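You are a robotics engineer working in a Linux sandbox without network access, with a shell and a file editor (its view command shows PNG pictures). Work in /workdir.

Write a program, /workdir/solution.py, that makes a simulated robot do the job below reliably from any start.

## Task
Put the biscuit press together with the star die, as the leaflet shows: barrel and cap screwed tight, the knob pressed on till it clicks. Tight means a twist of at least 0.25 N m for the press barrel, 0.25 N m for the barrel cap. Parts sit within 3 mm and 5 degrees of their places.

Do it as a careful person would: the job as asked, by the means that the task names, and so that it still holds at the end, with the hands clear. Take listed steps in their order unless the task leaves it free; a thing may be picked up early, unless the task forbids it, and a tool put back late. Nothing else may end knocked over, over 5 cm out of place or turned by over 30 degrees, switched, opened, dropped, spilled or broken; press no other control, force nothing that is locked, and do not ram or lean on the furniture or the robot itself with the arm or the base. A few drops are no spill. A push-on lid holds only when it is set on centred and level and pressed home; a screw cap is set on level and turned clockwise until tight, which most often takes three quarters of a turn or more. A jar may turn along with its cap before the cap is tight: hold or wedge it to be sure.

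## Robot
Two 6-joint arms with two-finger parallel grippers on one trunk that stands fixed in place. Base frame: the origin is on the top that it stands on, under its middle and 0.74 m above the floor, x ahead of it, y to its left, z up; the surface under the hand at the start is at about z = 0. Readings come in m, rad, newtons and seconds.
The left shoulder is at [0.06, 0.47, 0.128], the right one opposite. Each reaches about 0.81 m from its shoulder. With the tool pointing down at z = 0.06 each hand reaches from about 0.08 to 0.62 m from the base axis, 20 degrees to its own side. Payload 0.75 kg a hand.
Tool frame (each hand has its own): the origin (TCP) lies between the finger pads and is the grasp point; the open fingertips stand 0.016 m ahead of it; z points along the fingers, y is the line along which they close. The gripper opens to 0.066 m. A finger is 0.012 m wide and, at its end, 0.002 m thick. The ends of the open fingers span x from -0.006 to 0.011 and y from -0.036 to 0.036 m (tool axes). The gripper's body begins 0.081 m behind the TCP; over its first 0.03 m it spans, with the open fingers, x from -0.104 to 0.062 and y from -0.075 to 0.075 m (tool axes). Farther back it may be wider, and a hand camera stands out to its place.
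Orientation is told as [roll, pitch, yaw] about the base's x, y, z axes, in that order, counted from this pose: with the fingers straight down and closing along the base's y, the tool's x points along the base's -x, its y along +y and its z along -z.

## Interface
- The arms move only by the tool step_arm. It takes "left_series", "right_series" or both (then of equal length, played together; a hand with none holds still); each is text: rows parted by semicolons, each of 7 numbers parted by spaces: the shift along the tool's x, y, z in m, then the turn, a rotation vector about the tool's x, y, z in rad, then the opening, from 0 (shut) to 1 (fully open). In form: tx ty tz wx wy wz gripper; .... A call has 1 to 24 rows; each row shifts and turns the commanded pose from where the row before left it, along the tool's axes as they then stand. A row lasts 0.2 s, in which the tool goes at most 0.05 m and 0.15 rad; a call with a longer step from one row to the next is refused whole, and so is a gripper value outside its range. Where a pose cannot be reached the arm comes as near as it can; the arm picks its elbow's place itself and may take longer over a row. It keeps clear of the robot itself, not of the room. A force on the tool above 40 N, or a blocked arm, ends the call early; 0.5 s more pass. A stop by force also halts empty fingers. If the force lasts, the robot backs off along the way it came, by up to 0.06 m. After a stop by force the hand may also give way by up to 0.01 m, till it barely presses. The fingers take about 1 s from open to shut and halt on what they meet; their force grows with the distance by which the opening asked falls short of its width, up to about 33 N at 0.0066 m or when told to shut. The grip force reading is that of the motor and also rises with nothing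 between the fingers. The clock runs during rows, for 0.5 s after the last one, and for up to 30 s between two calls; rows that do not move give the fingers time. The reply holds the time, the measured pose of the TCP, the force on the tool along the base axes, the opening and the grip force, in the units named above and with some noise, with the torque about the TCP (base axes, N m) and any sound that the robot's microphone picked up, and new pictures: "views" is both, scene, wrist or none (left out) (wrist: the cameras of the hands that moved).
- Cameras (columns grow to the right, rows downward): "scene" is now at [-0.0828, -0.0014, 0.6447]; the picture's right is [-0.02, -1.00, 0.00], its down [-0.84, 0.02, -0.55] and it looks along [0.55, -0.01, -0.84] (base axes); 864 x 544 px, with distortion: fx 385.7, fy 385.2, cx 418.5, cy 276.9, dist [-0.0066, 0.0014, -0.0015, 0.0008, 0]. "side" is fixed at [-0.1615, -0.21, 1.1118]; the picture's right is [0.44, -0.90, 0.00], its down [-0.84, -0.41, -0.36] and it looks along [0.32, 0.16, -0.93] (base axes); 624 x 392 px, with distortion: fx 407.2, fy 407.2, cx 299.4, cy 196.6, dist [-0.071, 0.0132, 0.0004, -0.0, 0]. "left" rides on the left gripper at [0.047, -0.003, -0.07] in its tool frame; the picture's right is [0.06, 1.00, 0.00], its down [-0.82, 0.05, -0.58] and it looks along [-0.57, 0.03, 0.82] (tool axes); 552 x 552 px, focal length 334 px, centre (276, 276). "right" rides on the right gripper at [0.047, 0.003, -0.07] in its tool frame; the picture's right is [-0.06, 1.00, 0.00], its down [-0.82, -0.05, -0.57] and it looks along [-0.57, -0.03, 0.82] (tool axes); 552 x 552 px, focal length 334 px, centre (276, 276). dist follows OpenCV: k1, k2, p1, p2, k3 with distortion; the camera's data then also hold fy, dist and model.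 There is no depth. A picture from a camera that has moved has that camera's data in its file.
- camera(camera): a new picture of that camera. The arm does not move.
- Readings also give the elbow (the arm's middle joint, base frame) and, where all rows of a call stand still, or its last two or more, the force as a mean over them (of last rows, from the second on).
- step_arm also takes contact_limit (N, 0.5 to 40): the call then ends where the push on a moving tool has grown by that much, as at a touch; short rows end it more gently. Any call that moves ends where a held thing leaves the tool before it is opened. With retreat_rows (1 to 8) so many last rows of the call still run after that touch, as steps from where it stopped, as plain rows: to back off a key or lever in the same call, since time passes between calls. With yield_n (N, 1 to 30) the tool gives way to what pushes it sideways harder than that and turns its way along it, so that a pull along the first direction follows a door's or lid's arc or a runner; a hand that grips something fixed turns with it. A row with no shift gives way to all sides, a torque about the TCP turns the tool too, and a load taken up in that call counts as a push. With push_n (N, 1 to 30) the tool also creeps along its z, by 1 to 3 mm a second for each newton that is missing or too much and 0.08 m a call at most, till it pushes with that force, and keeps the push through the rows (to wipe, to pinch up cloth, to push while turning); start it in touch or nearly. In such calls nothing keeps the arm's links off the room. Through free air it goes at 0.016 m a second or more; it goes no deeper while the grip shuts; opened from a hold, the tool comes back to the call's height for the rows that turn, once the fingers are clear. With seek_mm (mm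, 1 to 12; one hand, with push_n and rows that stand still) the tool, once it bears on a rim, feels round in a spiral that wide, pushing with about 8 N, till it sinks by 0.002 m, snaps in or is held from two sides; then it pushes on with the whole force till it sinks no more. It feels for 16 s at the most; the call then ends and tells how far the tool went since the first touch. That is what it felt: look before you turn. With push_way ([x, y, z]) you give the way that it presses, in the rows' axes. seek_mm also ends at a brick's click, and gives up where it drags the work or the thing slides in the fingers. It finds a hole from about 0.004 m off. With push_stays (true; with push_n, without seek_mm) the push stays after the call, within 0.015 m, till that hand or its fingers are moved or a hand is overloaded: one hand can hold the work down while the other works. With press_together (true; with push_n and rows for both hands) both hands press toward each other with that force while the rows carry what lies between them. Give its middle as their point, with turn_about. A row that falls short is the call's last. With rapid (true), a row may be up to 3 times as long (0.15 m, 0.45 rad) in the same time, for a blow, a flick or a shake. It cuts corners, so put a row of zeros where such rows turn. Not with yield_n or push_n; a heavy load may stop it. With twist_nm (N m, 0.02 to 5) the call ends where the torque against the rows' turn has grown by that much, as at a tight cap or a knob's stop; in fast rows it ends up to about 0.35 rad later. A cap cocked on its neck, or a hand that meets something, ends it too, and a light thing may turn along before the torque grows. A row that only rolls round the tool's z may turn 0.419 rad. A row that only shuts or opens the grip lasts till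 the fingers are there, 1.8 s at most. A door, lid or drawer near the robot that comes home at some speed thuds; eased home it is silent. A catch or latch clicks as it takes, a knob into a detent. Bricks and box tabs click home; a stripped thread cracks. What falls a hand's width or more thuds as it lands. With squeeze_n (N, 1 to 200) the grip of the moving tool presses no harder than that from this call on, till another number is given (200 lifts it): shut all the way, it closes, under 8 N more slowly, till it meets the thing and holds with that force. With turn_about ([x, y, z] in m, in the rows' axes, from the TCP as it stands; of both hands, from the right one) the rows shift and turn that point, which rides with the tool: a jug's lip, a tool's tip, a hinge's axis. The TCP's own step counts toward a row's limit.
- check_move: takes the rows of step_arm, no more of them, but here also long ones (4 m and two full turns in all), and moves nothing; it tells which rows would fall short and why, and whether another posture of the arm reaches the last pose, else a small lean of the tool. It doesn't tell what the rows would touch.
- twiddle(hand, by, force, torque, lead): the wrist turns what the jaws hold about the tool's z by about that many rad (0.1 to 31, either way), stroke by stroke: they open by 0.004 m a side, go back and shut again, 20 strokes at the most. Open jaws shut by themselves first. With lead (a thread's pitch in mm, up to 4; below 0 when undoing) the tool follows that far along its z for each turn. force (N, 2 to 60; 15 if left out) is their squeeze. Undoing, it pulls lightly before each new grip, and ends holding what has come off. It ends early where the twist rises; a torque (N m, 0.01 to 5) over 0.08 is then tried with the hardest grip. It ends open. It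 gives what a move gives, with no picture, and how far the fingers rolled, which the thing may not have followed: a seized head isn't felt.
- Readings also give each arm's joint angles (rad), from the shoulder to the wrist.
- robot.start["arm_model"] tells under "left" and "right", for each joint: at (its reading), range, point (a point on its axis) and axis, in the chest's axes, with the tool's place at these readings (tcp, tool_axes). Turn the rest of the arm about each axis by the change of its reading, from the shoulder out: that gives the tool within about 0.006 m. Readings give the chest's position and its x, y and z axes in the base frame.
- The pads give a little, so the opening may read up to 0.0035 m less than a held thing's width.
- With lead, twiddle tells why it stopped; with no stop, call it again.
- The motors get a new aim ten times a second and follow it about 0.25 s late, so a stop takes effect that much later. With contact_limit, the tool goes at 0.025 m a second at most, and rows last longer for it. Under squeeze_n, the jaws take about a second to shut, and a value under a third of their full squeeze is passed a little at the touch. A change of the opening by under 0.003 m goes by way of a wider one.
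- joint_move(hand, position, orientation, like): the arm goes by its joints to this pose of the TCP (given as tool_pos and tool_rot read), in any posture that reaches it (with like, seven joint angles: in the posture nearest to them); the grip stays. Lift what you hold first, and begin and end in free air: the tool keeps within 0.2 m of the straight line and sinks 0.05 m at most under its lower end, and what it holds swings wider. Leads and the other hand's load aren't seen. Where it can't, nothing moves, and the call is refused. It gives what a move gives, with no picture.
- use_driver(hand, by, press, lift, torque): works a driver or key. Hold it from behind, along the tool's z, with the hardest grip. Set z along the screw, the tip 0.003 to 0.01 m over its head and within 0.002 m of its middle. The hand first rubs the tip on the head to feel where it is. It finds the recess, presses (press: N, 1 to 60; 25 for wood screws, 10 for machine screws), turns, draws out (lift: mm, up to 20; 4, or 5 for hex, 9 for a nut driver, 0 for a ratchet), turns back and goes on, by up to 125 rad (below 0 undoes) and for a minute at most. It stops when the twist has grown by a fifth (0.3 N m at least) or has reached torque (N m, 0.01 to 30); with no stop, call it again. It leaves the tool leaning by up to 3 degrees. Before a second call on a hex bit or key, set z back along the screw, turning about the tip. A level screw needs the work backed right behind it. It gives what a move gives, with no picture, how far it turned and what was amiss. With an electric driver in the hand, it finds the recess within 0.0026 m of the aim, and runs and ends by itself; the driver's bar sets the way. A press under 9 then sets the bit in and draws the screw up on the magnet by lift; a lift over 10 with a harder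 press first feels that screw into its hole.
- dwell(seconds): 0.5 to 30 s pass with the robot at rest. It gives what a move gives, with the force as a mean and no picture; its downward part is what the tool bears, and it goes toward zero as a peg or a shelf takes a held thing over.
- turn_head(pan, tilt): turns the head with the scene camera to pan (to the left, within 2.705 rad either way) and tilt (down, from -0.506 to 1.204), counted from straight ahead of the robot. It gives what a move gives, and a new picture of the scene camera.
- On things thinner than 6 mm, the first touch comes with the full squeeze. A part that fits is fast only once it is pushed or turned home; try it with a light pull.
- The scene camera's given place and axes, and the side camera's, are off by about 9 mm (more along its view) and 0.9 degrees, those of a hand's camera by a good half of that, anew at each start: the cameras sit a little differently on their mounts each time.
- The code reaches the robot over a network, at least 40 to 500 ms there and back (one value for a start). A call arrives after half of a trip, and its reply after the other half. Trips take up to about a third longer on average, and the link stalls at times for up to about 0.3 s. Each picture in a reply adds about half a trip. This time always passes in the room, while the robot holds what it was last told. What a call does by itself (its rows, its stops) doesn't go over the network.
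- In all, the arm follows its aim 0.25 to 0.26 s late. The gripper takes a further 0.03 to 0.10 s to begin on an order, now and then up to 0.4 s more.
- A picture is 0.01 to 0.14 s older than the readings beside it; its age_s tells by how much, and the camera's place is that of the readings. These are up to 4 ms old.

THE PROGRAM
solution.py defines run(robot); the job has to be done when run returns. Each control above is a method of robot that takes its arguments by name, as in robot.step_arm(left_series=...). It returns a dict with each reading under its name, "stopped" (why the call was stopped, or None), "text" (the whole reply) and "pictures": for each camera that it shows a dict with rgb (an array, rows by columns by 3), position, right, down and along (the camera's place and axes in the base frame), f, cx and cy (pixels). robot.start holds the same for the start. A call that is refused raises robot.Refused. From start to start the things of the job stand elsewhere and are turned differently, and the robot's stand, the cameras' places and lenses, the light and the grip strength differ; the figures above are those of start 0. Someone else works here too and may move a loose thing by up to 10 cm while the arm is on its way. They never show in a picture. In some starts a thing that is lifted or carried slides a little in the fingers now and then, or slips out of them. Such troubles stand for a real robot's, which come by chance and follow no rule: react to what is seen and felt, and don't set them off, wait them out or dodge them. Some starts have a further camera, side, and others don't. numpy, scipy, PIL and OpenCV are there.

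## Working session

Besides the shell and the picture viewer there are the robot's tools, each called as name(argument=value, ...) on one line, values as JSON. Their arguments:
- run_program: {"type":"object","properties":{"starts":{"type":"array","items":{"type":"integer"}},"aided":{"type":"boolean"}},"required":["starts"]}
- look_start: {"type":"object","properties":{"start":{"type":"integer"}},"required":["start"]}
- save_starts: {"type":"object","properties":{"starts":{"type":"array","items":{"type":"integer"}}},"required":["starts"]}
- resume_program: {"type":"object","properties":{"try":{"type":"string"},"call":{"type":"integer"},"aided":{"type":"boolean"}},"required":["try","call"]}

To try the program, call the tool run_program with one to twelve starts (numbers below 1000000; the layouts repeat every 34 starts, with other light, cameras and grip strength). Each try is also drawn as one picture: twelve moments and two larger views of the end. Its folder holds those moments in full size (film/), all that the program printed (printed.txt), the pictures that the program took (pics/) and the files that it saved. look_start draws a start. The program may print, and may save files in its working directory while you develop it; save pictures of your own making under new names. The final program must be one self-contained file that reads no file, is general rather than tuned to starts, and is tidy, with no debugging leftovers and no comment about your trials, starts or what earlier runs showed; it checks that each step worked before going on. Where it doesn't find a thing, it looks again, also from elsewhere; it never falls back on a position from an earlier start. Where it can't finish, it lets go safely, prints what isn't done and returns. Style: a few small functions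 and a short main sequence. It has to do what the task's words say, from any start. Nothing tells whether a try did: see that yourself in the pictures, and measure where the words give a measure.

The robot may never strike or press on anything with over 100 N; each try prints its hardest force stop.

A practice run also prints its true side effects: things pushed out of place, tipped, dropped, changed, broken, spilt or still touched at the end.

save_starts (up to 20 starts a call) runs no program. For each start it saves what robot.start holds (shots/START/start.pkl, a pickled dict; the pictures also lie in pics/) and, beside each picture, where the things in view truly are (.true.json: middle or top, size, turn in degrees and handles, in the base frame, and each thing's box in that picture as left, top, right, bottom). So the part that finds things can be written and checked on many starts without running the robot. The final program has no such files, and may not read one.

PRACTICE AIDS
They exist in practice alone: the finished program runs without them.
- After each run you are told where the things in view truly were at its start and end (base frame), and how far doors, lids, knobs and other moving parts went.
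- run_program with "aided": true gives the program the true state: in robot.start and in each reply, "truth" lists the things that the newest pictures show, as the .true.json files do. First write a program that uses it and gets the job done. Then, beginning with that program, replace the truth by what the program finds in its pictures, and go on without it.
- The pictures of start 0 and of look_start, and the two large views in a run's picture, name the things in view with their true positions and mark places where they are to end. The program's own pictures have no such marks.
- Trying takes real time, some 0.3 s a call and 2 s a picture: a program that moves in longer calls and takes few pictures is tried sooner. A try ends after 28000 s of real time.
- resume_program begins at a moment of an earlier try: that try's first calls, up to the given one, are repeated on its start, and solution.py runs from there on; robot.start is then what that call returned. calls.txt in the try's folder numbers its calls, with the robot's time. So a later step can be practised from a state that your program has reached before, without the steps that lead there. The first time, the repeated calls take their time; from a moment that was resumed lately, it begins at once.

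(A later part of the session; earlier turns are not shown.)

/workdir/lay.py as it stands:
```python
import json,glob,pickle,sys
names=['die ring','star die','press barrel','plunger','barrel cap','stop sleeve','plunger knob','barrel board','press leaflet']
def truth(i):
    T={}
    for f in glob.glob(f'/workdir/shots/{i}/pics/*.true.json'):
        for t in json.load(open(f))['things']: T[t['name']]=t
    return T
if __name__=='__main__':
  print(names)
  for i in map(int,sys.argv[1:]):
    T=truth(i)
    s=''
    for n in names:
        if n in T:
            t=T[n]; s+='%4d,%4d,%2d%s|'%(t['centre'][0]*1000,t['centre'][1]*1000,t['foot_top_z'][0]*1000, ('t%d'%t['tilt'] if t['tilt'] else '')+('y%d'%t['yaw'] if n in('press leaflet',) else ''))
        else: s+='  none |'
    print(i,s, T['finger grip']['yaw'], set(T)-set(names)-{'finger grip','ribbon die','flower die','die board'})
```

```bash
cd /workdir && cat src/f_calibrate.py src/g_survey.py src/h_bench.py
```

```text
# ---------------------------------------------------------------- calibration on the boards

BOARD_SIZES = np.array([[0.2, 0.22], [0.2, 0.17]])
BOARD_TOP, BOARD_ROUNDING = 8 * MM, 2 * MM
ARM_DOUBTS = np.r_[0.03, 0.012, 0.012, 0.07, 0.03, 0.05, [0.004] * 3, [0.006] * 3, [0.004] * 3, [0.008] * 3]
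DOUBTS = np.r_[ARM_DOUBTS, ARM_DOUBTS, [0.008] * 3, [0.015] * 3, [0.02, 0.02, 0.1] * 2]


def tealness(view):
    """Higher on the boards than on the table, and not a number on things of other colours."""
    red, green, blue = np.moveaxis(view.rgb + 4, -1, 0)
    teal = np.log(green / red)
    teal[(green < 45) | (blue < green / 2) | (teal < -0.35) | (teal > 0.55) | (view.covered > 0)] = np.nan
    return teal


def find_boards(view):
    """The rough place (x, y, yaw) of each board."""
    grid = corners(np.arange(-0.1, 0.65, 0.004), np.arange(-0.6, 0.6, 0.004), [BOARD_TOP]).reshape(-1, 300, 3)
    teal = sample(tealness(view), view.project(grid), np.nan)
    plan = np.nan_to_num(np.clip((teal - np.nanpercentile(teal, 30)) / 0.08 - 1, -1, 1))
    window, boards = corners(*[np.arange(-45, 46) * 0.004] * 2, [0]).reshape(91, 91, 3), []
    for size in BOARD_SIZES:
        tries = []
        for yaw in np.arange(-30, 31, 3) * DEG:
            outside = (abs(window @ turn(Z * yaw))[..., :2] - size / 2).max(-1)
            score = cv2.filter2D(plan, -1, -np.sign(outside) * (abs(outside) < 0.024), borderType=cv2.BORDER_CONSTANT)
            tries.append((score.max(), *grid.reshape(-1, 3)[score.argmax(), :2], yaw))
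        boards.append(max(tries)[1:])
        plan[(abs(apply(inverse(level(*boards[-1])), grid))[..., :2] < size / 2).all(-1)] = -1
    return np.array(boards)


def board_edges(boards, eye):
    """Points where the sight lines graze the boards' far edges, and the ways out over those edges."""
    points, outs = [], []
    for board, size in zip(boards, BOARD_SIZES):
        for out, along in ((X, Y), (-X, Y), (Y, X), (-Y, X)):
            edge = (out + np.outer(np.linspace(-0.9, 0.9, 20), along)) * np.r_[size / 2, 0]
            points.append(apply(level(*board, BOARD_TOP), edge))
            outs.append(np.tile(turn(Z * board[2]) @ out, (20, 1)))
    points, outs = np.vstack(points), np.vstack(outs)
    ahead, below = ((points - eye) * outs).sum(1, keepdims=True), eye[2] - BOARD_TOP
    return points + BOARD_ROUNDING * (unit(outs * below + Z * ahead) - outs - Z), outs, ahead[:, 0] > 0.003


def measure_boards(view, boards, reach):
    """Which of the boards' edge points are found within reach pixels, where, and the edges' normals."""
    points, outs, far = board_edges(boards, view.camera[:3, 3])
    pixels, normals = view.across(points, np.cross(outs, Z))
    normals *= np.sign((normals * (view.project(points + outs * MM) - pixels)).sum(1, keepdims=True))
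    profile = sample(tealness(view), pixels[:, None] + normals[:, None] * np.arange(-reach - 4, reach + 5)[:, None], np.nan)
    windows = np.lib.stride_tricks.sliding_window_view(profile, 9, axis=1)
    drop = np.nan_to_num(windows[..., :4].mean(2) - windows[..., 5:].mean(2))
    best = windows[np.arange(len(points)), drop.argmax(1)]
    inside, outside = best[:, :3].mean(1), best[:, 6:].mean(1)
    fine = (best[:, 2:7].sum(1) - 5 * outside) / (inside - outside + 1e-9) - 2.5
    found = (drop.max(1) > 0.1) & (abs(fine) < 1.5) & (far | (reach > 10))
    return found, (pixels + normals * (drop.argmax(1) - reach + fine)[:, None])[found], normals[found]


def adjust(arms, scene, views, boards):
    """Finds the errors of the arms and of the scene camera, and the boards' places, that explain the pictures.

    Returns the boards' places and the median miss in pixels for each camera.
    """
    x, given = np.zeros(len(DOUBTS)), scene.camera
    cameras = [(scene, 2, lambda x: given @ nudge(x[36:42]))]
    cameras += [(view, k, lambda x, k=k, view=view: arms[k].camera(view.joints, x[18 * k:18 * k + 18]))
                for k in range(2) for view in views[k]]
    for reach in (60, 40, 25, 15, 8, 5, 3, 3, 3):
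        matrix, pull, misses = np.diag(DOUBTS ** -2), -x / DOUBTS ** 2, [[], [], []]
        for view, k, camera in cameras:
            view.camera = camera(x)
            found, pixels, normals = measure_boards(view, boards + x[42:].reshape(2, 3), reach)

            def offsets(x):
                points = board_edges(boards + x[42:].reshape(2, 3), view.camera[:3, 3])[0][found]
                return ((view.project(points, camera(x)) - pixels) * normals).sum(1)

            miss, slope = slopes(offsets, x)
            spread = max(reach / 3 - 0.6, 0.4)
            weight = 1 / (spread ** 2 + miss ** 2) / 4
            matrix += slope.T @ (slope * weight[:, None])
            pull -= slope.T @ (miss * weight)
            misses[k] += list(abs(miss))
        x = x + np.linalg.solve(matrix, pull)
    for view, _, camera in cameras:
        view.camera = camera(x)
    arms[0].errors, arms[1].errors = x[:18], x[18:36]
    return boards + x[42:].reshape(2, 3), [np.median(miss) if len(miss) > 40 else np.inf for miss in misses]


def board_views(room, boards, count, random):
    """Pictures of the boards from many postures of an arm."""
    arm, view, postures = room.arm, room.arm.look(), []
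    for _ in range(5000):
        place = [random.uniform(0.08, 0.42), np.sign(SHOULDER[arm.hand][1]) * random.uniform(-0.1, 0.42), 0.235]
        slant = turn(heading(random.uniform(0, 2 * np.pi)) * random.uniform(10, 45) * DEG)
        joints = room.posture(pose(slant @ tool_rotation(random.uniform(0, 2 * np.pi)), place))
        if joints is not None and abs(joints[3]) < 1.1 and len(postures) < count and room.clearance(joints) > 0.015:
            camera = arm.camera(joints)
            points, outs, far = board_edges(boards, camera[:3, 3])
            seen = far & view.shows(view.project(points, camera)) & (norm(points - camera[:3, 3]) < 0.55)
            if abs(outs[seen, :2]).sum(0).min() > 16:
                postures.append(joints)
    views = []
    for joints in sorted(postures, key=lambda joints: joints[5]):
        room.travel(joints)
        views.append(arm.look())
    room.travel(arm.home)
    return views


def back_wall(boards, gap):
    return np.array([[-1, 0, 0, boards[:, 0].mean() + gap]])


def calibrate(robot, arms, random):
    """Calibrates both arms and the scene camera; returns the boards' places and the pictures, the scene's first."""
    for arm in arms:
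        arm.swing(arm.home)
    scene = View(robot.turn_head(pan=0.0, tilt=1.13)["pictures"]["scene"])
    boards = find_boards(scene)
    x = boards[:, 0].mean()
    behind = solid(np.vstack([corners([x + 0.09, x + 0.4], [-0.5, 0.5], [0]), corners([x + 0.2, x + 0.4], [-0.5, 0.5], [0.28])]))
    solids = [FLOOR - [0, 0, 0, 0.165], behind, back_wall(boards, 0.36)] + [solid(points) for points in TRUNK]
    views = [board_views(Room(arm, solids), boards, 12, random) for arm in arms]
    boards, misses = adjust(arms, scene, views, boards)
    if max(misses) > 0.5:
        raise Trouble("the pictures of the boards do not agree")
    return boards, [scene] + [view for pair in zip(*views) for view in pair]


# ---------------------------------------------------------------- finding things

COLOURS = {  # lower and upper bounds of log(red / green), log(blue / green) and the brightest channel
    "red": ([0.4, -0.6, 0], [3, 0.3, 300]), "yellow": ([-0.15, -4, 120], [0.45, -0.45, 300]),
    "green": ([-3, -3, 60], [-0.28, -0.33, 300]), "blue": ([-3, 0.1, 60], [0, 3, 300]),
    "black": ([-0.3, -0.5, 0], [0.35, 0.3, 125]), "plain": ([-0.3, -0.5, 40], [0.35, 0.2, 300])}
FOUND = 0.5


def find_leaflet(views, boards):
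    shifts = corners(np.arange(0.06, 0.24, 0.003), np.arange(-0.15, 0.2, 0.003), [0])
    tries = []
    for yaw in np.arange(-18, 19, 1.5) * DEG:
        guess = level(*boards[:, :2].mean(0), yaw)
        scores = scan(LEAFLET, views[:1], guess, shifts)
        tries.append((scores.max(), shift(shifts[scores.argmax()]) @ guess))
    guess = max(tries, key=lambda item: item[0])[1]
    return fit(LEAFLET, best_views(LEAFLET, views, guess), guess, [0.004, 0.004, 0.001, 0, 0, 0.02], guess)


def coloured(view, colour):
    ratios = np.log((view.rgb[..., ::2] + 4) / (view.rgb[..., 1:2] + 4))
    features, (low, high) = np.dstack([ratios, view.rgb.max(-1)]), COLOURS[colour]
    return np.maximum(((features > low) & (features < high)).all(-1), view.covered / 2)


def proposals(shape, view, rotations, spots):
    """The likeliest poses of a part that rests, turned in one of these ways, on one of these spots."""
    colour, found, cells = coloured(view, shape.colour), [], {}
    edges = (view.edge_maps.max(0) * (1 - view.covered) > 0.5).astype(np.uint8)
    pixels, scale = view.project(spots + Z * 0.015), norm(spots - view.camera[:3, 3]) / view.focal[0]
    gaps = sample(cv2.distanceTransform(1 - edges, cv2.DIST_L2, 3), pixels, 1000) * scale
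    spots = spots[gaps < shape.corners[:, 0].max() + 5 * MM]
    probes = shape.skin(6 * MM)
    probes = probes[::len(probes) // 16]
    for rotation in rotations:
        offset = -rotation @ shape.middle * [1, 1, 0] - Z * (shape.hull @ rotation[2]).min()
        places = spots[sample(colour, view.project(spots[:, None] + offset + probes @ rotation.T), 0).mean(1) > 0.55]
        tiles = view.project(places) // 90 @ [1, 100]
        for tile in np.unique(tiles):
            here = places[tiles == tile]
            scores = scan(shape, [view], pose(rotation, here.mean(0) + offset), here - here.mean(0))
            for _ in range(3):
                best = here[scores.argmax()]
                found.append((scores.max(), tuple(best // 0.03), pose(rotation, best + offset)))
                scores[norm(here - best) < 0.015] = 0
    for _, cell, place in sorted(found, key=lambda item: -item[0]):
        cells.setdefault(cell, []).append(place)
    return [place for places in list(cells.values())[:50] for place in places[:4]]


def best_views(shape, views, place, count=6):
    """Those views that show the whole part largest."""
    def worth(view):
        return view.shows(view.project(apply(place, shape.hull))).mean() ** 2 / norm(view.camera[:3, 3] - place[:3, 3])
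    return sorted(views, key=worth)[-count:]


def search(shape, views, spots, height):
    """The pose of a part that may lie on any of these spots or stand this high above them, or None."""
    lying = [turn(Z * yaw * DEG) @ turn(Y * tilt * DEG) for tilt in shape.tilts for yaw in range(0, 360, 12)]
    results = [(None, FOUND)]
    for count, (view, (rotations, up)) in enumerate(itertools.product(views, (([np.eye(3)], height), (lying, 0)))):
        tries = []
        for guess in proposals(shape, view, rotations, spots + Z * up):
            ray = view.camera[:3, 3] - apply(guess, shape.middle)
            shifts = np.outer(np.arange(-4, 13, 2) * MM, ray / ray[2])[:, None] + corners(*[[-1.5, 0, 1.5]] * 2, [0]) * MM
            near = best_views(shape, views, guess)
            scores = scan(shape, near, guess, shifts.reshape(-1, 3))
            tries.append((scores.max(), shift(shifts.reshape(-1, 3)[scores.argmax()]) @ guess, near))
        for _, guess, near in sorted(tries, key=lambda item: -item[0])[:5]:
            results.append(fit(shape, near, guess, [0.004] * 3 + [0.1] * 3, shift(apply(guess, shape.middle)), coarse=(6, 4, 3)))
        if max(share for _, share in results) > 0.75 - 0.01 * count:
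            break
    return max(results, key=lambda result: result[1])[0]


# ---------------------------------------------------------------- the table and what is on it

SEARCH_ORDER = ["die", "flower die", "ribbon die", "grip", "cap", "barrel", "plunger", "ring", "knob", "sleeve"]
FALLEN = 10 * DEG
SPARES, CONCENTRIC = ["flower die", "ribbon die"], ["ring", "barrel", "grip", "cap"]
STANDS = [corners((-71, -49), (y - 11, y + 11), (0, 13)) * MM for y in (-75, 0, 75)]
STANDS += [corners((12, 88), (y - 3, y + 3), (0, 13)) * MM for y in (6, 44)]


def part_solids(parts):
    solids = []
    for name, place in parts.items():
        hull = SHAPES[name].hull
        radius = norm(hull[:, :2])
        if name == "grip" and place[2, 3] > 0.05:
            solids.append(solid(apply(place, column([0 * Z, 6 * MM * Z], 56 * MM))))
            continue
        pieces = {"plunger": [hull[:, 2] < 0.02, radius < 0.005], "grip": [abs(hull[:, 0]) < 0.011, radius < 0.0305]}
        solids += [solid(apply(place, hull[piece])) for piece in pieces.get(name, [radius >= 0])]
    return solids


def top_of(name, place):
    return apply(place, 2 * SHAPES[name].middle)


def screens(*groups):
    return [(SHAPES[name], place) for parts in groups for name, place in parts.items()]


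class Bench:
    """The arms, the things that stay put, the poses of the parts, and which of those are on the press."""

    def __init__(self, robot):
        readings = dict(robot.start)
        self.robot, self.random = robot, np.random.default_rng(0)
        self.arms = [Arm(robot, hand, readings) for hand in SHOULDER]
        self.fixtures, self.parts, self.press = [], {}, []

    def set_up(self):
        self.boards, views = calibrate(self.robot, self.arms, self.random)
        leaflet, share = find_leaflet(views, self.boards)
        if share < FOUND:
            raise Trouble("the leaflet is not to be seen")
        self.scene_camera, sheet = views[0].camera, apply(leaflet, LEAFLET.hull)
        blocks = TRUNK + [np.vstack([sheet, sheet + X * 0.3])]
        blocks += [apply(level(*self.boards[0]), stand) for stand in STANDS]
        blocks += [apply(level(*board), corners((-1, 1), (-1, 1), (0, 1)) * [*size / 2, BOARD_TOP - 3 * MM])
                   for board, size in zip(self.boards, BOARD_SIZES)]
        self.fixtures = [FLOOR, back_wall(self.boards, 0.38)] + [solid(block) for block in blocks]
        self.find(SEARCH_ORDER, views)
        self.origins = dict(self.parts)

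    def everything(self):
        """The poses of all parts, the carried ones too."""
        return {**self.parts, **{name: place for arm in self.arms for name, place in arm.carried(arm.tool).items()}}

    def room(self, arm, without=(), width=None):
        """The room of an arm with its load, leaving out the parts that it is meant to touch."""
        other = self.arms[arm is self.arms[0]]
        parts = {name: place for name, place in self.everything().items() if name not in [*without, *arm.load]}
        solids = self.fixtures + part_solids(parts) + [solid(block) for block in other.blocks()]
        load = [apply(held, SHAPES[name].skin(8 * MM)) for name, held in arm.load.items() if name not in without]
        return Room(arm, solids, float(arm.reading("width")) if width is None else width, load)

    def off_boards(self, points):
        """How far the points lie outside each board."""
        return np.array([(abs(apply(inverse(level(*board)), points))[:, :2] - size / 2).max(1)
                         for board, size in zip(self.boards, BOARD_SIZES)])

    def ground(self, xs, ys):
        """A grid of points on the table and the boards, and their distances from the taller fixtures."""
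        spots = corners(xs, ys, [0])
        spots[:, 2] = BOARD_TOP * (self.off_boards(spots).min(0) < 0)
        return spots, Room(self.arms[0], self.fixtures[1:]).distances(spots + Z * 0.015)[:len(TRUNK) + 2].min(0)

    def height(self, name):
        """How far above the press's foot one of its parts sits."""
        return norm((self.parts[name] - self.parts["ring"])[:3, 3])

    def press_top(self):
        return max(top_of(name, self.parts[name])[2] for name in self.press)

    def over_press(self, name):
        return bool(self.press) and name in self.parts and norm((self.parts[name] - self.parts["ring"])[:2, 3]) < 0.015

    def record(self, name, place):
        """Notes where a part is; the whole press follows any of its close-fitting parts."""
        if name in self.press and name in CONCENTRIC:
            way = (place - self.parts[name])[:3, 3]
            move = shift(way * [1, 1, 0]) if abs(way[2]) < 8 * MM and lean(place) < FALLEN else place @ inverse(self.parts[name])
            self.parts.update({other: move @ self.parts[other] for other in self.press})
        self.parts[name] = place

    def sight(self, name, views, doubt):
        """Measures a part's pose anew from pictures of the place where it is expected."""
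        guess, shape = self.parts[name], SHAPES[name]
        for view in views:
            view.screens = screens(self.parts, view.carried)
        place, share = locate(shape, views, guess, doubt, shift(top_of(name, guess)))
        if share < FOUND:
            raise Trouble(f"the {name} is not where it was expected")
        self.record(name, place)
        return place

    def still_there(self, name, views, least):
        shape, place = SHAPES[name], self.parts[name]
        views = best_views(shape, views, place, 4)
        for view in views:
            view.screens = screens(self.parts)
        return fit(shape, views, place, [0.001] * 3 + [0.01] * 3, shift(place[:3, 3]))[1] > least

    def find(self, names, views):
        """Searches the whole table for these parts."""
        spots, free = self.ground(np.arange(-0.14, 0.6, 0.003), np.arange(-0.56, 0.56, 0.003))
        for name in sorted(SEARCH_ORDER, key=names.__contains__):
            if name in names:
                place = search(SHAPES[name], views, spots[free > 0], self.height(name) if name in self.press else 0)
                if place is not None:
                    self.record(name, place)
                elif name in self.press:
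                    raise Trouble("the press is not to be seen")
                else:
                    self.parts.pop(name, None)
            for view in views if name in self.parts and name not in self.press else ():
                view.cover(apply(self.parts[name], SHAPES[name].hull), 1)

    def park(self):
        for arm in self.arms:
            if abs(arm.joints - arm.home).max() > 0.1:
                self.room(arm).travel(arm.home)

    def survey(self):
        """Checks with the arms parked that every part is where it was, and looks for those that are not."""
        self.park()
        views = [View(self.robot.camera(camera="scene")["pictures"]["scene"])]
        views[0].camera = self.scene_camera
        top = [name for name in self.press if name in CONCENTRIC][-1:]
        names = top + [name for name in SEARCH_ORDER if name not in self.press and (name in self.parts or name not in SPARES)]
        lost = [name for name in names if name not in self.parts or not self.still_there(name, views, 0.45)]
        if lost:
            for arm in self.arms:
                views += board_views(Room(arm, [FLOOR - [0, 0, 0, 0.18]] + self.fixtures), self.boards, 5, self.random)
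            lost = [name for name in lost if name not in self.parts or not self.still_there(name, views, 0.65)]
            for view in views:
                view.screens = []
            self.find(lost, views)
```

```bash
cd /workdir && cat dev/hooks.py dev/sum.sh dev/mock.py dev/ck.py dev/sub.py dev/none.py; cat dev/stats.py; ls runs | tail -20; df -h . | tail -1
```

```text
# ======== development hooks
import pickle, os, sys, time, glob, traceback
np.set_printoptions(precision=1, suppress=True, linewidth=200)
S = dict(n=0, t=0, pic=0, truth={})
def log(*a):
    with open('log.txt', 'a') as f: print('%4d %4.0f' % (S['n'], S['t']), *a, file=f)
def show(T): return '%s tilt %s' % (T[:3, 3] * 1e3, T[:2, 2] / DEG)
class Proxy:
    def __init__(s, robot): s.r = robot; s.start = dict(robot.start); s.Refused = robot.Refused
    def __getattr__(s, name):
        def f(**a):
            S['n'] += 1
            try: r = getattr(s.r, name)(**a)
            except s.r.Refused as e: log('  ** REFUSED', name, e); raise
            S['t'] = r.get('t', S['t'])
            for t in r.get('truth', []): S['truth'][t['name']] = t
            odd = [l for l in r['text'].split('\n') if l and not l.startswith(('left_', 'right_', 'chest', 'head', 't:', 'stops so far')) and 'allow a turn' not in l]
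            if odd and name not in ('camera', 'turn_head'): log('  **', name, str(odd)[:330])
            return r
        return f
def overlay(views, shape, T, tag):
    ims = []
    for v in views[-3:]:
        im = np.ascontiguousarray(np.clip(v.rgb, 0, 255).astype(np.uint8)[..., ::-1])
        for u in v.outline(shape, T, 6)[1]: cv2.circle(im, tuple(np.round(np.clip(u, -999, 1999) * 16).astype(int)), 14, (255, 255, 0), -1, cv2.LINE_AA, 4)
        ims.append(cv2.copyMakeBorder(im, 0, 552 - len(im), 0, 0, 0))
    cv2.imwrite('o%04d_%s.jpg' % (S['n'], tag), np.hstack(ims))
def named(shape): return next((n for n, s in SHAPES.items() if s is shape), 'leaflet')
def wrap(owner, name):
    def deco(f):
        old = owner[name] if isinstance(owner, dict) else getattr(owner, name)
        new = lambda *a, **k: f(old, *a, **k)
        owner.__setitem__(name, new) if isinstance(owner, dict) else setattr(owner, name, new)
    return deco
G = globals()
@wrap(G, 'locate')
def _(old, shape, views, guess, doubt, pivot=None):
    T, s = old(shape, views, guess, doubt, pivot); who = sys._getframe(2).f_code.co_name
    log('   ', who[:7], named(shape), show(T), 'moved', (apply(T, shape.middle) - apply(guess, shape.middle)) * 1e3, 'share %.2f' % s); overlay(views, shape, T, named(shape)[:6] + '_' + who[:4]); return T, s
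@wrap(G, 'search')
def _(old, shape, *a):
    T = old(shape, *a); log('   search', named(shape), None if T is None else show(T)); return T
@wrap(Bench, 'still_there')
def _(old, b, name, views, least):
    r = old(b, name, views, least)
    if not r: log('   not there:', name, len(views))
    return r
@wrap(G, 'adjust')
def _(old, *a):
    r = old(*a); log('calibrated', np.array(r[1]) * 100, r[0] * 1e3); return r
@wrap(G, 'plan_grasp')
def _(old, b, name, *a):
    arm, g, w = old(b, name, *a); log('  grasp', name, arm.hand, 'tilt', round(np.arcsin(-g[2, 0]) / DEG), 'q', arm.solve(b.parts[name] @ g)); return arm, g, w
@wrap(G, 'plan_turning')
def _(old, *a):
    r = old(*a); log('  worker', r[0].hand, r[2][:3, 3] * 1e3, r[3][:3, 2]); return r
@wrap(G, 'sits')
def _(old, b, name, h):
    r = old(b, name, h); log('   SITS', name, r); return r
@wrap(Room, 'route')
def _(old, r, a, b, m):
    p = old(r, a, b, m)
    if m < .01 or (p and len(p) > 3) or min(r.clearance(a), r.clearance(b)) < 0: log('    route m', m, p and len(p), 'ends %.0f %.0f' % (r.clearance(a) * 1e3, r.clearance(b) * 1e3), sys._getframe(3).f_code.co_name)
    return p
@wrap(Arm, 'creep')
def _(old, arm, target, point=np.zeros(3), *a, **k):
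    n = S['n']; r = old(arm, target, point, *a, **k)
    log('    creep', arm.hand, 'left %.1f' % (r * 1e3), 'miss', (apply(target, point) - apply(arm.tool, point)) * 1e3, 'calls', S['n'] - n, 'F', arm.reading('wrist_force'), 'q', arm.joints); return r
@wrap(Arm, 'ease')
def _(old, arm):
    f, z = arm.reading('wrist_force')[2], arm.tool[2, 3]; old(arm)
    if f >= 3: log('    ease %.1f -> %.1f dz %.1f' % (f, arm.reading('wrist_force')[2], (arm.tool[2, 3] - z) * 1e3))
@wrap(Arm, 'grip')
def _(old, arm, w):
    T, o = arm.tool, arm.opening; old(arm, w)
    if w == 0 or o == 0: log('    grip', arm.hand, 'w %.1f' % (arm.reading('width') * 1e3), 'gf', arm.reading('gripper_force'), 'moved', (arm.tool - T)[:3, 3] * 1e3, 'F', arm.reading('wrist_force'))
@wrap(Arm, 'seek')
def _(old, arm):
    T = arm.tool; old(arm); log('    SEEK moved', (arm.tool - T)[:3, 3] * 1e3, 'F', arm.reading('wrist_force'))
@wrap(G, 'roll')
def _(old, arm, *a, **k):
    r = old(arm, *a, **k); other = 'left' if arm.hand == 'right' else 'right'
    log('     j5 %.2f Mz %.2f other %.2f' % (arm.joints[5], arm.reading('wrist_torque')[2], arm.readings[other + '_wrist_torque'][2]), 'F', arm.reading('wrist_force'), arm.tool[:3, 3] * 1e3, 'w %.1f' % (arm.reading('width') * 1e3)); return r
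_init = Trouble.__init__
def _loud(self, *a): _init(self, *a); log('!!!! TROUBLE', *a, [f.name for f in traceback.extract_stack()[-7:-1] if f.name not in ('_', '<lambda>')])
Trouble.__init__ = _loud
@wrap(G, 'attempt')
def _(old, b, step, *a):
    k = next(i for i, s in enumerate(STEPS) if s[1:] == (step, *a)); log('STEP', k, STEPS[k][0], 'cpu %.0f' % time.process_time())
    b.arms[0].call('dwell', seconds=.5)
    state = {n: v for n, v in vars(b).items() if n not in ('robot', 'arms')}; arms = [{n: v for n, v in vars(x).items() if n not in ('robot', 'readings')} for x in b.arms]
    pickle.dump((k, S['n'], state, arms, {h: {**b.robot.start['pictures'][h], 'rgb': None} for h in SHOULDER}), open('ck_%.1f_%d.pkl' % (S['t'], S['n']), 'wb')); log('checkpoint call', S['n'])
    return old(b, step, *a)
@wrap(Bench, 'set_up')
def _(old, b):
    if b.robot.start['t'] == 0: return old(b)
    f = glob.glob('/workdir/runs/%s*/ck_*_%s.pkl' % tuple(open('/workdir/dev/resume.txt').read().split()))[-1]; k, S['n'], state, arms, pics = pickle.load(open(f, 'rb')); log('resumed', f)
    vars(b).update(state); [vars(x).update(s) for x, s in zip(b.arms, arms)]; S['n'] -= 0
    b.origins = getattr(b, 'origins', dict(b.parts))
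    b.robot.start['pictures'] = {h: {**p, 'rgb': np.zeros((552, 552, 3), np.uint8)} for h, p in pics.items()}
    del sys._getframe(2).f_locals['left'][:k]
@wrap(G, 'run')
def _(old, robot):
    try: old(Proxy(robot))
    except Exception: log(traceback.format_exc()); raise
    log('END cpu %.0f' % time.process_time())
_run = run
def run(robot): _run(robot)
#!/bin/bash
# sum.sh RUN : short summary of each start
for d in /workdir/runs/$1_start*; do echo "== $(basename $d) $(grep -c STEP $d/log.txt) steps; $(tail -1 $d/log.txt | cut -c1-60)"; grep "TROUBLE\|False\|SEEK\|Traceback\|REFUSED\|not there\|route m 0.00\|route m -\|thud\|left the\|slip" $d/log.txt | cut -c1-${2:-170} | head -${3:-14}; done
import sys,time,pickle;sys.path[:0]=['/workdir/dev','/workdir']
import sol;from sol import *
from lay import truth
from off import NAMES
np.set_printoptions(precision=2,suppress=True,linewidth=200)
START=pickle.load(open('/workdir/shots/0/start.pkl','rb'))
class R:
    class Refused(Exception):pass
    def __init__(s):
        s.q={h:joints_for(h,pose(DOWN,SHOULDER[h]+[.22,0,.17])) for h in SHOULDER};s.w={h:.066 for h in SHOULDER};s.n=0;s.pics=0;s.start={**s.rep(),'pictures':START['pictures']}
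    def rep(s):
        s.n+=1;d={'stopped':None,'heard':'snap'}
        for h in SHOULDER: d.update({h+'_joint angles':np.insert(s.q[h]*JOINT_SIGNS[h],2,0),h+'_tool_pos':tool_pose(h,s.q[h])[:3,3],h+'_width':s.w[h],h+'_wrist_force':[0,0,0],h+'_wrist_torque':[0,0,0]})
        return d
    def joint_move(s,hand,position,orientation,like): s.q[hand]=np.delete(like,2)*JOINT_SIGNS[hand];return s.rep()
    def dwell(s,seconds):return s.rep()
    def camera(s,camera):s.pics+=1;return {'pictures':START['pictures']}
    def step_arm(s,**a):
        for h in SHOULDER:
            for r in a[h+'_series'].split(';') if h+'_series' in a else ():
                r=np.array(r.split(),float);T=tool_pose(h,s.q[h])@nudge(r[:6]);s.q[h]=joints_for(h,T,s.q[h])
                if not in_range(s.q[h]) and not getattr(s,'warned',0): print('   OUT OF RANGE',s.q[h]);s.warned=1
                if r[6]>0:s.w[h]=r[6]*.066
        return s.rep()
sol.locate=lambda shape,views,guess,doubt,pivot=None:(guess,.9)
def clasp(arm,name,width): arm.robot.w[arm.hand]=width-.002;arm.grip(0)
sol.clasp=clasp
def stroke(arm):
    sol.roll(arm,.06,1.0)
    if not arm.load: B.parts['cap']=on_press(B,109.5)
    return True
sol.stroke=stroke
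Bench.survey=Bench.park
Bench.find=lambda *a:None
_pg=sol.plan_grasp
def pg(b,name,goals,rise):
    arm,g,w=_pg(b,name,goals,rise);T=b.parts[name]@g;q=arm.solve(T)
    LOG.append('%s:%s t%d c%.0f'%(name,arm.hand[0],round(np.arcsin(-g[2,0])/DEG),1e3*np.sort(b.room(arm,[name],min(.066,w+PLAY)).gaps(q))[1]));return arm,g,w
sol.plan_grasp=pg
_pt=sol.plan_turning
def pt(*a):
    r=_pt(*a);LOG.append('TURN '+r[0].hand[0]);return r
sol.plan_turning=pt
_tr=Room.travel
def tr(room,goal):
    try: _tr(room,goal)
    except Trouble:
        if goal is not None: print('\n  start',room.arm.joints,room.gaps(room.arm.joints).min(),'goal',goal,room.gaps(goal).min(),room.gaps(goal).argmin(),len(B.fixtures));pickle.dump((room.planes,room.firsts,room.points,room.needs,room.arm.hand,room.arm.joints,goal),open('/workdir/dev/trv.pkl','wb'))
        raise
Room.travel=tr
_rt=Room.route
def rt(room,a,b,m):
    p=_rt(room,a,b,m)
    if p and (m<.01 or len(p)>3 or min(room.clearance(a),room.clearance(b))<0): LOG.append('[m%d n%d %.0f %.0f %s]'%(m*1e3,len(p),room.clearance(a)*1e3,room.clearance(b)*1e3,sys._getframe(3).f_code.co_name))
    return p
Room.route=rt
for k in sys.argv[1:]:
    sign=-1 if k[0]=='-' else 1;T=truth(abs(int(k)));r=R();B=Bench(r);LOG=[];t0=time.time()
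    if 'barrel board' not in T: T['barrel board']={'centre':np.array(T['die board']['centre'])+[0,.405,0],'yaw':T['die board']['yaw']}
    if 'die board' not in T: T['die board']={'centre':np.array(T['barrel board']['centre'])-[0,.405,0],'yaw':T['barrel board']['yaw']}
    boards=np.array([[*T[n]['centre'][:2],(T[n]['yaw']+90)*DEG] for n in('die board','barrel board')])
    t=T.get('press leaflet',{'centre':[boards[0,0]+.24,boards[:,1].mean()+.02],'yaw':-90});L=level(*t['centre'][:2],(t['yaw']+90)*DEG)@shift([-.0965,0,0])
    sol.calibrate=lambda *a:(boards,[View(START['pictures']['scene'])]);sol.find_leaflet=lambda *a:(L,1)
    B.set_up()
    for n,m in NAMES.items():
        if n in T:
            t=T[n];Q=turn(Z*(t['yaw']+sign*90)*DEG)@turn(Y*t['tilt']*DEG);B.parts[m]=pose(Q,t['centre']-Q@SHAPES[m].middle)
        else: print(k,'no truth',n)
    print(k,'site',choose_site(B)*1e3,end=' ')
    try:
        for s in STEPS: attempt(B,*s[1:])
    except Trouble as e: print('FAILED',s[0],e)
    print(' | '.join(LOG),'calls',r.n,'pics',r.pics,'cpu %.0f'%(time.time()-t0),flush=True)
import sys,pickle,glob;sys.path.insert(0,'/workdir/dev')
from sol import *
np.set_printoptions(precision=2,suppress=True,linewidth=200)
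class R:
    start={}
def setq(b,i,q,w=.066):
    h=b.arms[i].hand;q=np.array(q,float);b.arms[i].readings.update({h+'_joint angles':np.insert(q*JOINT_SIGNS[h],2,0),h+'_tool_pos':tool_pose(h,q)[:3,3],h+'_width':w})
def ck(run,call):
    k,n,state,arms,pics=pickle.load(open(glob.glob('/workdir/runs/%s*/ck_*_%s.pkl'%(run,call))[-1],'rb'))
    b=Bench(R());vars(b).update(state);[vars(x).update(s) for x,s in zip(b.arms,arms)]
    for i in (0,1): setq(b,i,b.arms[i].home)
    return b
def sub(f,*pairs):
    f='/workdir/'+f;s=open(f).read()
    for a,b in zip(pairs[::2],pairs[1::2]):
        assert a in s,(f,a)
        s=s.replace(a,b)
    open(f,'w').write(s)
def cut(f,a,b,new):
    f='/workdir/'+f;s=open(f).read();i=s.index(a);j=s.index(b,i) if b else len(s)
    open(f,'w').write(s[:i]+new+s[j:])

import sys,glob,re,collections,numpy as np
sh=collections.defaultdict(list);cr=collections.defaultdict(list)
for f in sorted(sum([glob.glob(f'/workdir/runs/{r}_start*/log.txt') for r in sys.argv[1:]],[])):
    step=-1;k=f.split('start')[1].split('/')[0];i=0
    for l in open(f):
        m=re.search(r'STEP (\d+)',l)
        if m: step=int(m[1]);i=0
        m=re.search(r'(\w+) (\w+) \[.*share ([\d.]+)',l)
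        if m: sh[step,m[1],m[2]].append((float(m[3]),k))
        m=re.search(r'creep \w+ left (\S+) miss \[(.*?)\]',l)
        if m:
            v=np.array(m[2].split(),float);cr[step,min(i,3)].append((float(m[1]),np.hypot(*v[:2]),k));i+=1
for key in sorted(sh):
    v=sorted(sh[key]);print(key,len(v),'med %.2f'%v[len(v)//2][0],'low',' '.join('%.2f@%s'%x for x in v[:3]))
for key in sorted(cr):
    a=np.array([x[:2] for x in cr[key]]);print(key,len(a),'left %.1f..%.1f'%(a[:,0].min(),a[:,0].max()),'lat med %.1f max %.1f@%s'%(np.median(a[:,1]),a[:,1].max(),cr[key][a[:,1].argmax()][2]))
032_start14
032_start19
032_start25
032_start28
032_start32
032_start9
033_start0
034_start0
035_start0
036_start0
037_start0
038_start0
038_start1
038_start2
039_start0
039_start13
039_start14
039_start3
039_start4
039_start5
/dev/vda        252G  3.4G   78G   5% /
```

```bash
cd /workdir && sed -n '/STEP 8/,$p' runs/039_start13/log.txt | cut -c1-200 | head -90; python3 lay.py 13 14 16 2>/dev/null | cut -c1-160 || python3 dev/lay.py 13 14 16
```

```text
 871 1190 STEP 8 put the sleeve on cpu 114
 872 1192 checkpoint call 872
 877 1197   grasp sleeve right tilt 70 q [ 0.7 -0.1  2.6 -0.4  1.  -0.6]
 885 1207     sight sleeve [ 225.6 -429.7    9.2] tilt [-0.3 57.3] moved [ 0.1 -0.2 -0.1] share 0.95
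 901 1224     creep right left -0.2 miss [0.6 0.7 0.2] calls 11 F [0.9 0.6 3.9] q [ 0.7 -0.1  2.6 -0.3  1.  -0.7]
 902 1226     grip right w 17.6 gf 24.8 moved [-0.2 -0.2 -0.4] F [-0.5  0.2  2.9]
 905 1228     measure sleeve [ 221.9 -432.7   54.1] tilt [-0.3 57.3] moved [-0.3 -0.2 -0.3] share 0.81
 910 1235     measure sleeve [316.2 -38.5 194.4] tilt [ 1.7 -0. ] moved [-1.2  1.3  0.5] share 0.83
 913 1238     measure sleeve [259.6 -67.9 185.3] tilt [3.5 0.1] moved [-0.2  0.4  0.2] share 0.85
 913 1238     sight plunger [227.7 -10.9   9. ] tilt [0.2 0. ] moved [-1.3 -2.4  0.2] share 0.91
 919 1246     measure sleeve [228.1  -9.6 180.2] tilt [0.4 0. ] moved [-0.1  0.2  0. ] share 0.86
 925 1252     creep right left 9.7 miss [ 0.2 -1.  -9.7] calls 6 F [1.9 0.8 8.3] q [ 0.8  0.4  1.6  1.2  1.4 -1.9]
 926 1254     route m 0.015 2 ends -2 59 inspect
 930 1258     measure sleeve [287.8 -40.1 195.3] tilt [0.3 0.5] moved [ 0.1  0.  -0. ] share 0.86
 933 1261     measure sleeve [231.8 -69.2 185.8] tilt [1.3 1.7] moved [ 0.  0. -0.] share 0.86
 933 1261     sight plunger [228.4 -11.5   9. ] tilt [0.1 0.1] moved [ 0.5 -0.6 -0. ] share 0.89
 939 1268     measure sleeve [227.7 -11.5 180.5] tilt [0.2 0.4] moved [-0.  0. -0.] share 0.86
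 946 1275     creep right left 10.1 miss [  0.2  -1.5 -10.1] calls 7 F [1.9 0.9 9.9] q [ 0.8  0.4  1.6  1.2  1.4 -1.9]
 947 1277     route m 0.015 2 ends -2 59 inspect
 951 1281     measure sleeve [287.7 -40.  194.9] tilt [0.3 0.6] moved [ 0.1 -0.   0. ] share 0.86
 954 1284     measure sleeve [231.5 -69.6 185.8] tilt [1.3 1.9] moved [ 0.  0. -0.] share 0.86
 954 1284     sight plunger [228.7 -11.7   9.2] tilt [0.  0.1] moved [ 0.2 -0.1  0.1] share 0.89
 960 1291     measure sleeve [229.2 -10.8 180.6] tilt [0.2 0.1] moved [-0.  0. -0.] share 0.86
 966 1298     creep right left 10.2 miss [  1.   -1.4 -10.2] calls 6 F [1.8 0.4 7.5] q [ 0.8  0.4  1.6  1.2  1.4 -2. ]
 967 1299 !!!! TROUBLE the sleeve does not go onto the press ['run', 'attempt', 'mount', 'put_on']
 967 1299 !!!! TROUBLE there is no room to handle the sleeve ['attempt', 'free_hands', 'set_down', 'plan_put', 'cheapest', '__init__']
 967 1299 !!!! TROUBLE there is no room to handle the sleeve ['attempt', 'free_hands', 'set_down', 'plan_put', 'cheapest', '__init__']
 967 1299 !!!! TROUBLE there is no room to handle the sleeve ['attempt', 'free_hands', 'set_down', 'plan_put', 'cheapest', '__init__']
 967 1299 !!!! TROUBLE there is no room to handle the sleeve ['attempt', 'free_hands', 'set_down', 'plan_put', 'cheapest', '__init__']
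 967 1299 !!!! TROUBLE there is no room to handle the sleeve ['run', 'free_hands', 'set_down', 'plan_put', 'cheapest', '__init__']
 967 1299 END cpu 122
['die ring', 'star die', 'press barrel', 'plunger', 'barrel cap', 'stop sleeve', 'plunger knob', 'barrel board', 'press leaflet']
13  298, -71, 0| 178,-285,16|  47, 142, 0| 103,-130, 0| 245, 281, 0| 224,-418,-4t90| 130,  17,-11t72| 238, 120, 0| 489, -76, 0y-81| -90.0 set()
14  239,  34, 0| 178,-185,16| 298, 357,-10t88|  74, 252, 0| 143,  36, 0| 362,-272,-4t90|  94, 145, 0| 238, 211, 0| 480,  31, 0y-89| -90.0 set()
16  296,  -7, 0| 228,-185,16| 440, 365, 0| 174,   2, 0|  82, 230, 0| 364,-331, 0| 285, 103,-8t101| 293, 215, 0| 545,  36, 0y-100| -90.0 set()
```

```bash
cd /workdir && sed -n '/STEP 8/,$p' runs/039_start14/log.txt | cut -c1-200 | head -50; ls runs/039_start13 | head -20
```

```text
 858 1037 STEP 8 put the sleeve on cpu 132
 859 1038 checkpoint call 859
 863 1042   grasp sleeve right tilt 85 q [0.6 0.3 1.9 0.  1.  0.5]
 870 1049     sight sleeve [ 348.2 -271.8    8.6] tilt [57.2  2.4] moved [ 0.6  0.1 -0.4] share 0.76
 886 1064     creep right left -1.0 miss [0.7 0.6 1. ] calls 11 F [-2.1 -1.6  3.2] q [0.6 0.3 1.9 0.  1.  0.5]
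 887 1065     grip right w 17.6 gf 30.9 moved [-0.1  0.3 -0.1] F [-3.4 -2.   3. ]
 890 1068     measure sleeve [ 345.3 -273.2   46.9] tilt [57.2  2.5] moved [ 0.4 -0.1  0. ] share 0.79
 897 1077     measure sleeve [253.4 -94.6 201.6] tilt [-0.5  0.2] moved [-0.  -0.6 -0.3] share 0.83
 900 1079     measure sleeve [252.2  -6.2 195.2] tilt [0.3 0.8] moved [ 0.  -0.2 -0.1] share 0.82
 900 1079     sight plunger [254.5  -3.1   9.8] tilt [-0.  -0.1] moved [2.5 0.3 0.2] share 0.46
 900 1079 !!!! TROUBLE the plunger is not where it was expected ['attempt', 'mount', 'put_on', 'enter', 'sight']
 900 1079 !!!! TROUBLE there is no room to handle the sleeve ['attempt', 'free_hands', 'set_down', 'plan_put', 'cheapest', '__init__']
 900 1079 !!!! TROUBLE there is no room to handle the sleeve ['attempt', 'free_hands', 'set_down', 'plan_put', 'cheapest', '__init__']
 900 1079 !!!! TROUBLE there is no room to handle the sleeve ['attempt', 'free_hands', 'set_down', 'plan_put', 'cheapest', '__init__']
 900 1079 !!!! TROUBLE there is no room to handle the sleeve ['attempt', 'free_hands', 'set_down', 'plan_put', 'cheapest', '__init__']
 900 1079 !!!! TROUBLE there is no room to handle the sleeve ['run', 'free_hands', 'set_down', 'plan_put', 'cheapest', '__init__']
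 900 1079 END cpu 137
calls.txt
ck_1192.0_872.pkl
ck_162.7_111.pkl
ck_237.8_171.pkl
ck_307.2_229.pkl
ck_392.9_298.pkl
ck_609.0_422.pkl
ck_711.2_510.pkl
ck_807.6_595.pkl
ck_901.7_677.pkl
film
film.png
log.txt
o0120_ring_sigh.jpg
o0141_ring_meas.jpg
o0147_ring_meas.jpg
o0167_ring_sigh.jpg
o0180_die_sigh.jpg
o0200_die_meas.jpg
o0205_die_meas.jpg
```

View /workdir/start0/pics/000_scene.png

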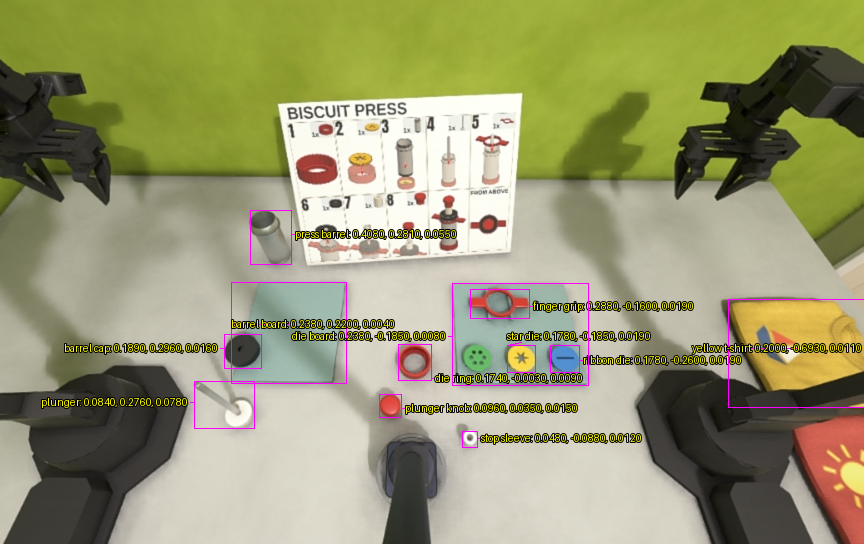

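```bash
cd /workdir && cat lay.py | head -30; python3 lay.py $(seq 0 33) | cut -c1-150
```

```text
import json,glob,pickle,sys
names=['die ring','star die','press barrel','plunger','barrel cap','stop sleeve','plunger knob','barrel board','press leaflet']
def truth(i):
    T={}
    for f in glob.glob(f'/workdir/shots/{i}/pics/*.true.json'):
        for t in json.load(open(f))['things']: T[t['name']]=t
    return T
if __name__=='__main__':
  print(names)
  for i in map(int,sys.argv[1:]):
    T=truth(i)
    s=''
    for n in names:
        if n in T:
            t=T[n]; s+='%4d,%4d,%2d%s|'%(t['centre'][0]*1000,t['centre'][1]*1000,t['foot_top_z'][0]*1000, ('t%d'%t['tilt'] if t['tilt'] else '')+('y%d'%t['yaw'] if n in('press leaflet',) else ''))
        else: s+='  none |'
    print(i,s, T['finger grip']['yaw'], set(T)-set(names)-{'finger grip','ribbon die','flower die','die board'})
['die ring', 'star die', 'press barrel', 'plunger', 'barrel cap', 'stop sleeve', 'plunger knob', 'barrel board', 'press leaflet']
0  174,  -3, 0| 178,-185,16| 408, 281, 0|  84, 276, 0| 189, 296, 8|  48, -88, 0|  96,  35, 0| 238, 220, 0|  none | -90.0 {'yellow t-shirt'}
1  219, -52, 0| 278,-285,16| 220,  70, 0| 371, -11, 0| 329, 266, 0| 220,-303, 0| 398,-112, 0| 351, 127, 0| 603, -26, 0y-89| -90.0 set()
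2  169, -39, 0| 178,-235,16| 218, 332, 0| 158,  49, 0| 141, 240,-2t13| 285, -28, 0| 124, 147, 0| 238, 170, 0| 467, -11, 0y-93| -90.0 set()
3  154,  15, 0| 128,-235,16|  -1, 125, 0| 122, 110, 8| 267, -29, 0| 273, -95, 0|  65, -66, 0| 188, 170, 0| 431,  54, 0y-87| -90.0 set()
4  233, -56, 0| 228,-235,16| 316,  93, 8| 213,  20, 0| 183, 192,-1t15|  83,-186, 0| 280, 308, 0| 288, 170, 0| 526, -24, 0y-87| -90.0 set()
5  210,  -2, 0| 178,-185,16| 247, 108, 0| 185, 260, 8| 100,  47, 0| 276, -54, 0| 305,   4, 0| 240, 225, 0| 462,  22, 0y-90| -90.0 set()
6  414,  33, 0| 278,-235,16| 223,  84, 0| 423, -57, 0| 219, 313, 0| 344, -71, 0| 224, -81, 0| 345, 199, 0| 579, -59, 0y-92| -90.0 set()
7  184,   5, 0|  78,-185,16| -39, 268, 0| 260, 365, 0| 194, 268, 8|  22,-167, 0|   9, 117, 0| 138, 220, 0| 404,  29, 0y-98| -90.0 {'yellow t-shirt'}
8  325,-127, 0| 228,-335,16| 464, 179, 0| 360, -51, 0| 168, 213, 0| 318,-189, 0| 153,-125, 0| 288,  70, 0| 512,-145, 0y-92| -90.0 set()
9  354, -20, 0| 278,-185,16| 385,  81, 0|  94, 251, 0| 335, 191, 8| 486,-348, 0| 231, 364, 0| 338, 220, 0| 567,  73, 0y-88| -90.0 set()
10  193, -58, 0| 278,-235,16| 179,  80, 0| 506, 288, 0| 289, 310, 0| 407,   6, 0| 304,  86, 8| 331, 142, 0| 593,  22, 0y-90| -90.0 set()
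11  450,-269, 0| 228,-235,16| 216, -36, 0| 359, 182, 8| 160, 180,-2t9|  39,-225, 0| 152,  -1, 0| 284, 161, 0| 539,  65, 0y-100| -90.0 set()
12  373,-101, 0| 278,-285,16| 278, 124, 8| 194,  21, 0| 227, 261, 0| 467,-392, 0| 171,-181, 0| 338, 120, 0| 575, -48, 0y-84| -90.0 set()
13  298, -71, 0| 178,-285,16|  47, 142, 0| 103,-130, 0| 245, 281, 0| 224,-418,-4t90| 130,  17,-11t72| 238, 120, 0| 489, -76, 0y-81| -90.0 set()
14  239,  34, 0| 178,-185,16| 298, 357,-10t88|  74, 252, 0| 143,  36, 0| 362,-272,-4t90|  94, 145, 0| 238, 211, 0| 480,  31, 0y-89| -90.0 set()
15  359,  53, 0| 228,-235,16| 265, 319, 0| 125,  88, 0| 201, -21, 0| 414,-297, 0| 330, -25, 0| 296, 198, 0| 533, -15, 0y-91| -90.0 set()
16  296,  -7, 0| 228,-185,16| 440, 365, 0| 174,   2, 0|  82, 230, 0| 364,-331, 0| 285, 103,-8t101| 293, 215, 0| 545,  36, 0y-100| -90.0 set()
17  268, -24, 0| 274,-286,16| 366, 282, 0| 387, -86, 0| 111, 153, 0| 311,-134, 0| 393,  36, 8| 338, 120, 0| 570, -22, 0y-89| -86.0 set()
18  508, 268, 0| 278,-285,16| 205, -84, 0| 143, 135, 0| 259, 278, 0| 165,-278, 0| 293, -11, 0| 338, 120, 0|  none | -90.0 {'yellow t-shirt'}
19  295,   3, 0| 228,-235,16| 317, 329, 0|  64, 260,-23t96| 178, 129,-1t12| 282,-293, 8| 453, 279, 0| 288, 182, 0| 539, -68, 0y-81| -90.0 set()
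20  227, -40, 0| 132,-285,16| 204,  52, 8|  98, -64, 0|  25, 196, 0| 244,-438, 0| 115,  49, 8|  none |  none | -88.0 set()
21  273, -94, 0| 178,-285,16| 115, -60, 0| 224,  61, 8| 299,   1, 0| 118,-324, 0| 170, 247, 0| 238, 120, 0| 501,-112, 0y-93| -90.0 set()
22  315,  74, 0| 276,-187,16| 218,  25, 0| 161, 173, 0| 499, 301, 0| 339,-267, 8| 389, -23, 0| 338, 220, 0| 574, -22, 0y-93| -89.0 set()
23  314,  54, 0| 228,-185,16| 116, 302, 0| 332, 427,-23t96| 165,  80, 0| 239, -15, 0| 346, 140, 8| 288, 220, 0| 540,  -5, 0y-91| -90.0 set()
24  217,  -6, 0| 228,-235,16| 260, 198, 8| 246, 307, 0| 363, -41, 0| 277, -78, 0| 297,  98, 8| 288, 170, 0| 534,  60, 0y-88| -90.0 set()
25  201,  64, 0| 278,-185,16| 476, 345,-15t88| 348, 182, 8| 232, 267,-3t15| 512,-266, 0| 437, 366, 0| 338, 220, 0| 592, 114, 0y-95| -90.0 set()
26  216,  12, 0| 128,-235,16| 111,   3, 0|   5,  91, 0| 195, 249, 8| 163, -61, 0| 195, 108, 8| 178, 183, 0| 442,   5, 0y-90| -90.0 set()
27  177, -86, 0| 230,-336,16| 278,-136, 0| 374, 211, 0| 268,  75, 8| 118,-240, 0| 257, -46, 0| 294,  75, 0| 539,-100, 0y-87| -91.0 set()
28  320, -66, 0| 228,-235,16| 304, -10,-5t77| 207, -72, 0| 101, 217, 0| 275,-206, 8| 206, 330, 0| 288, 170, 0| 535, -55, 0y-85| -90.0 set()
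29  170, -12, 0| 178,-185,16| 217,  43,-12t88| 194, 366, 0| 159, 219, 8| 234,-350, 0| 359, 348, 0| 238, 220, 0| 485,  29, 0y-95| -90.0 set()
30  178,-115, 0| 178,-285,16| 296, -41, 0| 184, -34, 0| 248, 263, 0|  88,-268, 0| 242, 163, 8| 237, 101, 0| 484,-112, 0y-95| -90.0 set()
31  168,  69, 0| 178,-185,16| 227, -24, 0| 250, 173, 8| 116, 281,-2t9|  82,-269, 0| 272, 249, 8| 238, 220, 0| 497,  23, 0y-92| -90.0 {'yellow t-shirt'
32  316, -33, 0| 228,-235,16| 425, -14,-10t88| 234, -27, 0| 234, 316, 0| 179, -96, 0| 202, 156, 8| 288, 170, 0| 542, -31, 0y-89| -90.0 set()
33  372, -12, 0| 232,-189,16| 190, 342, 0| 204,  -9, 0|  90, 129, 0| 360,  77, 0| 461, 313, 0| 288, 220, 0| 523, -36, 0y-91| -89.0 set()
```

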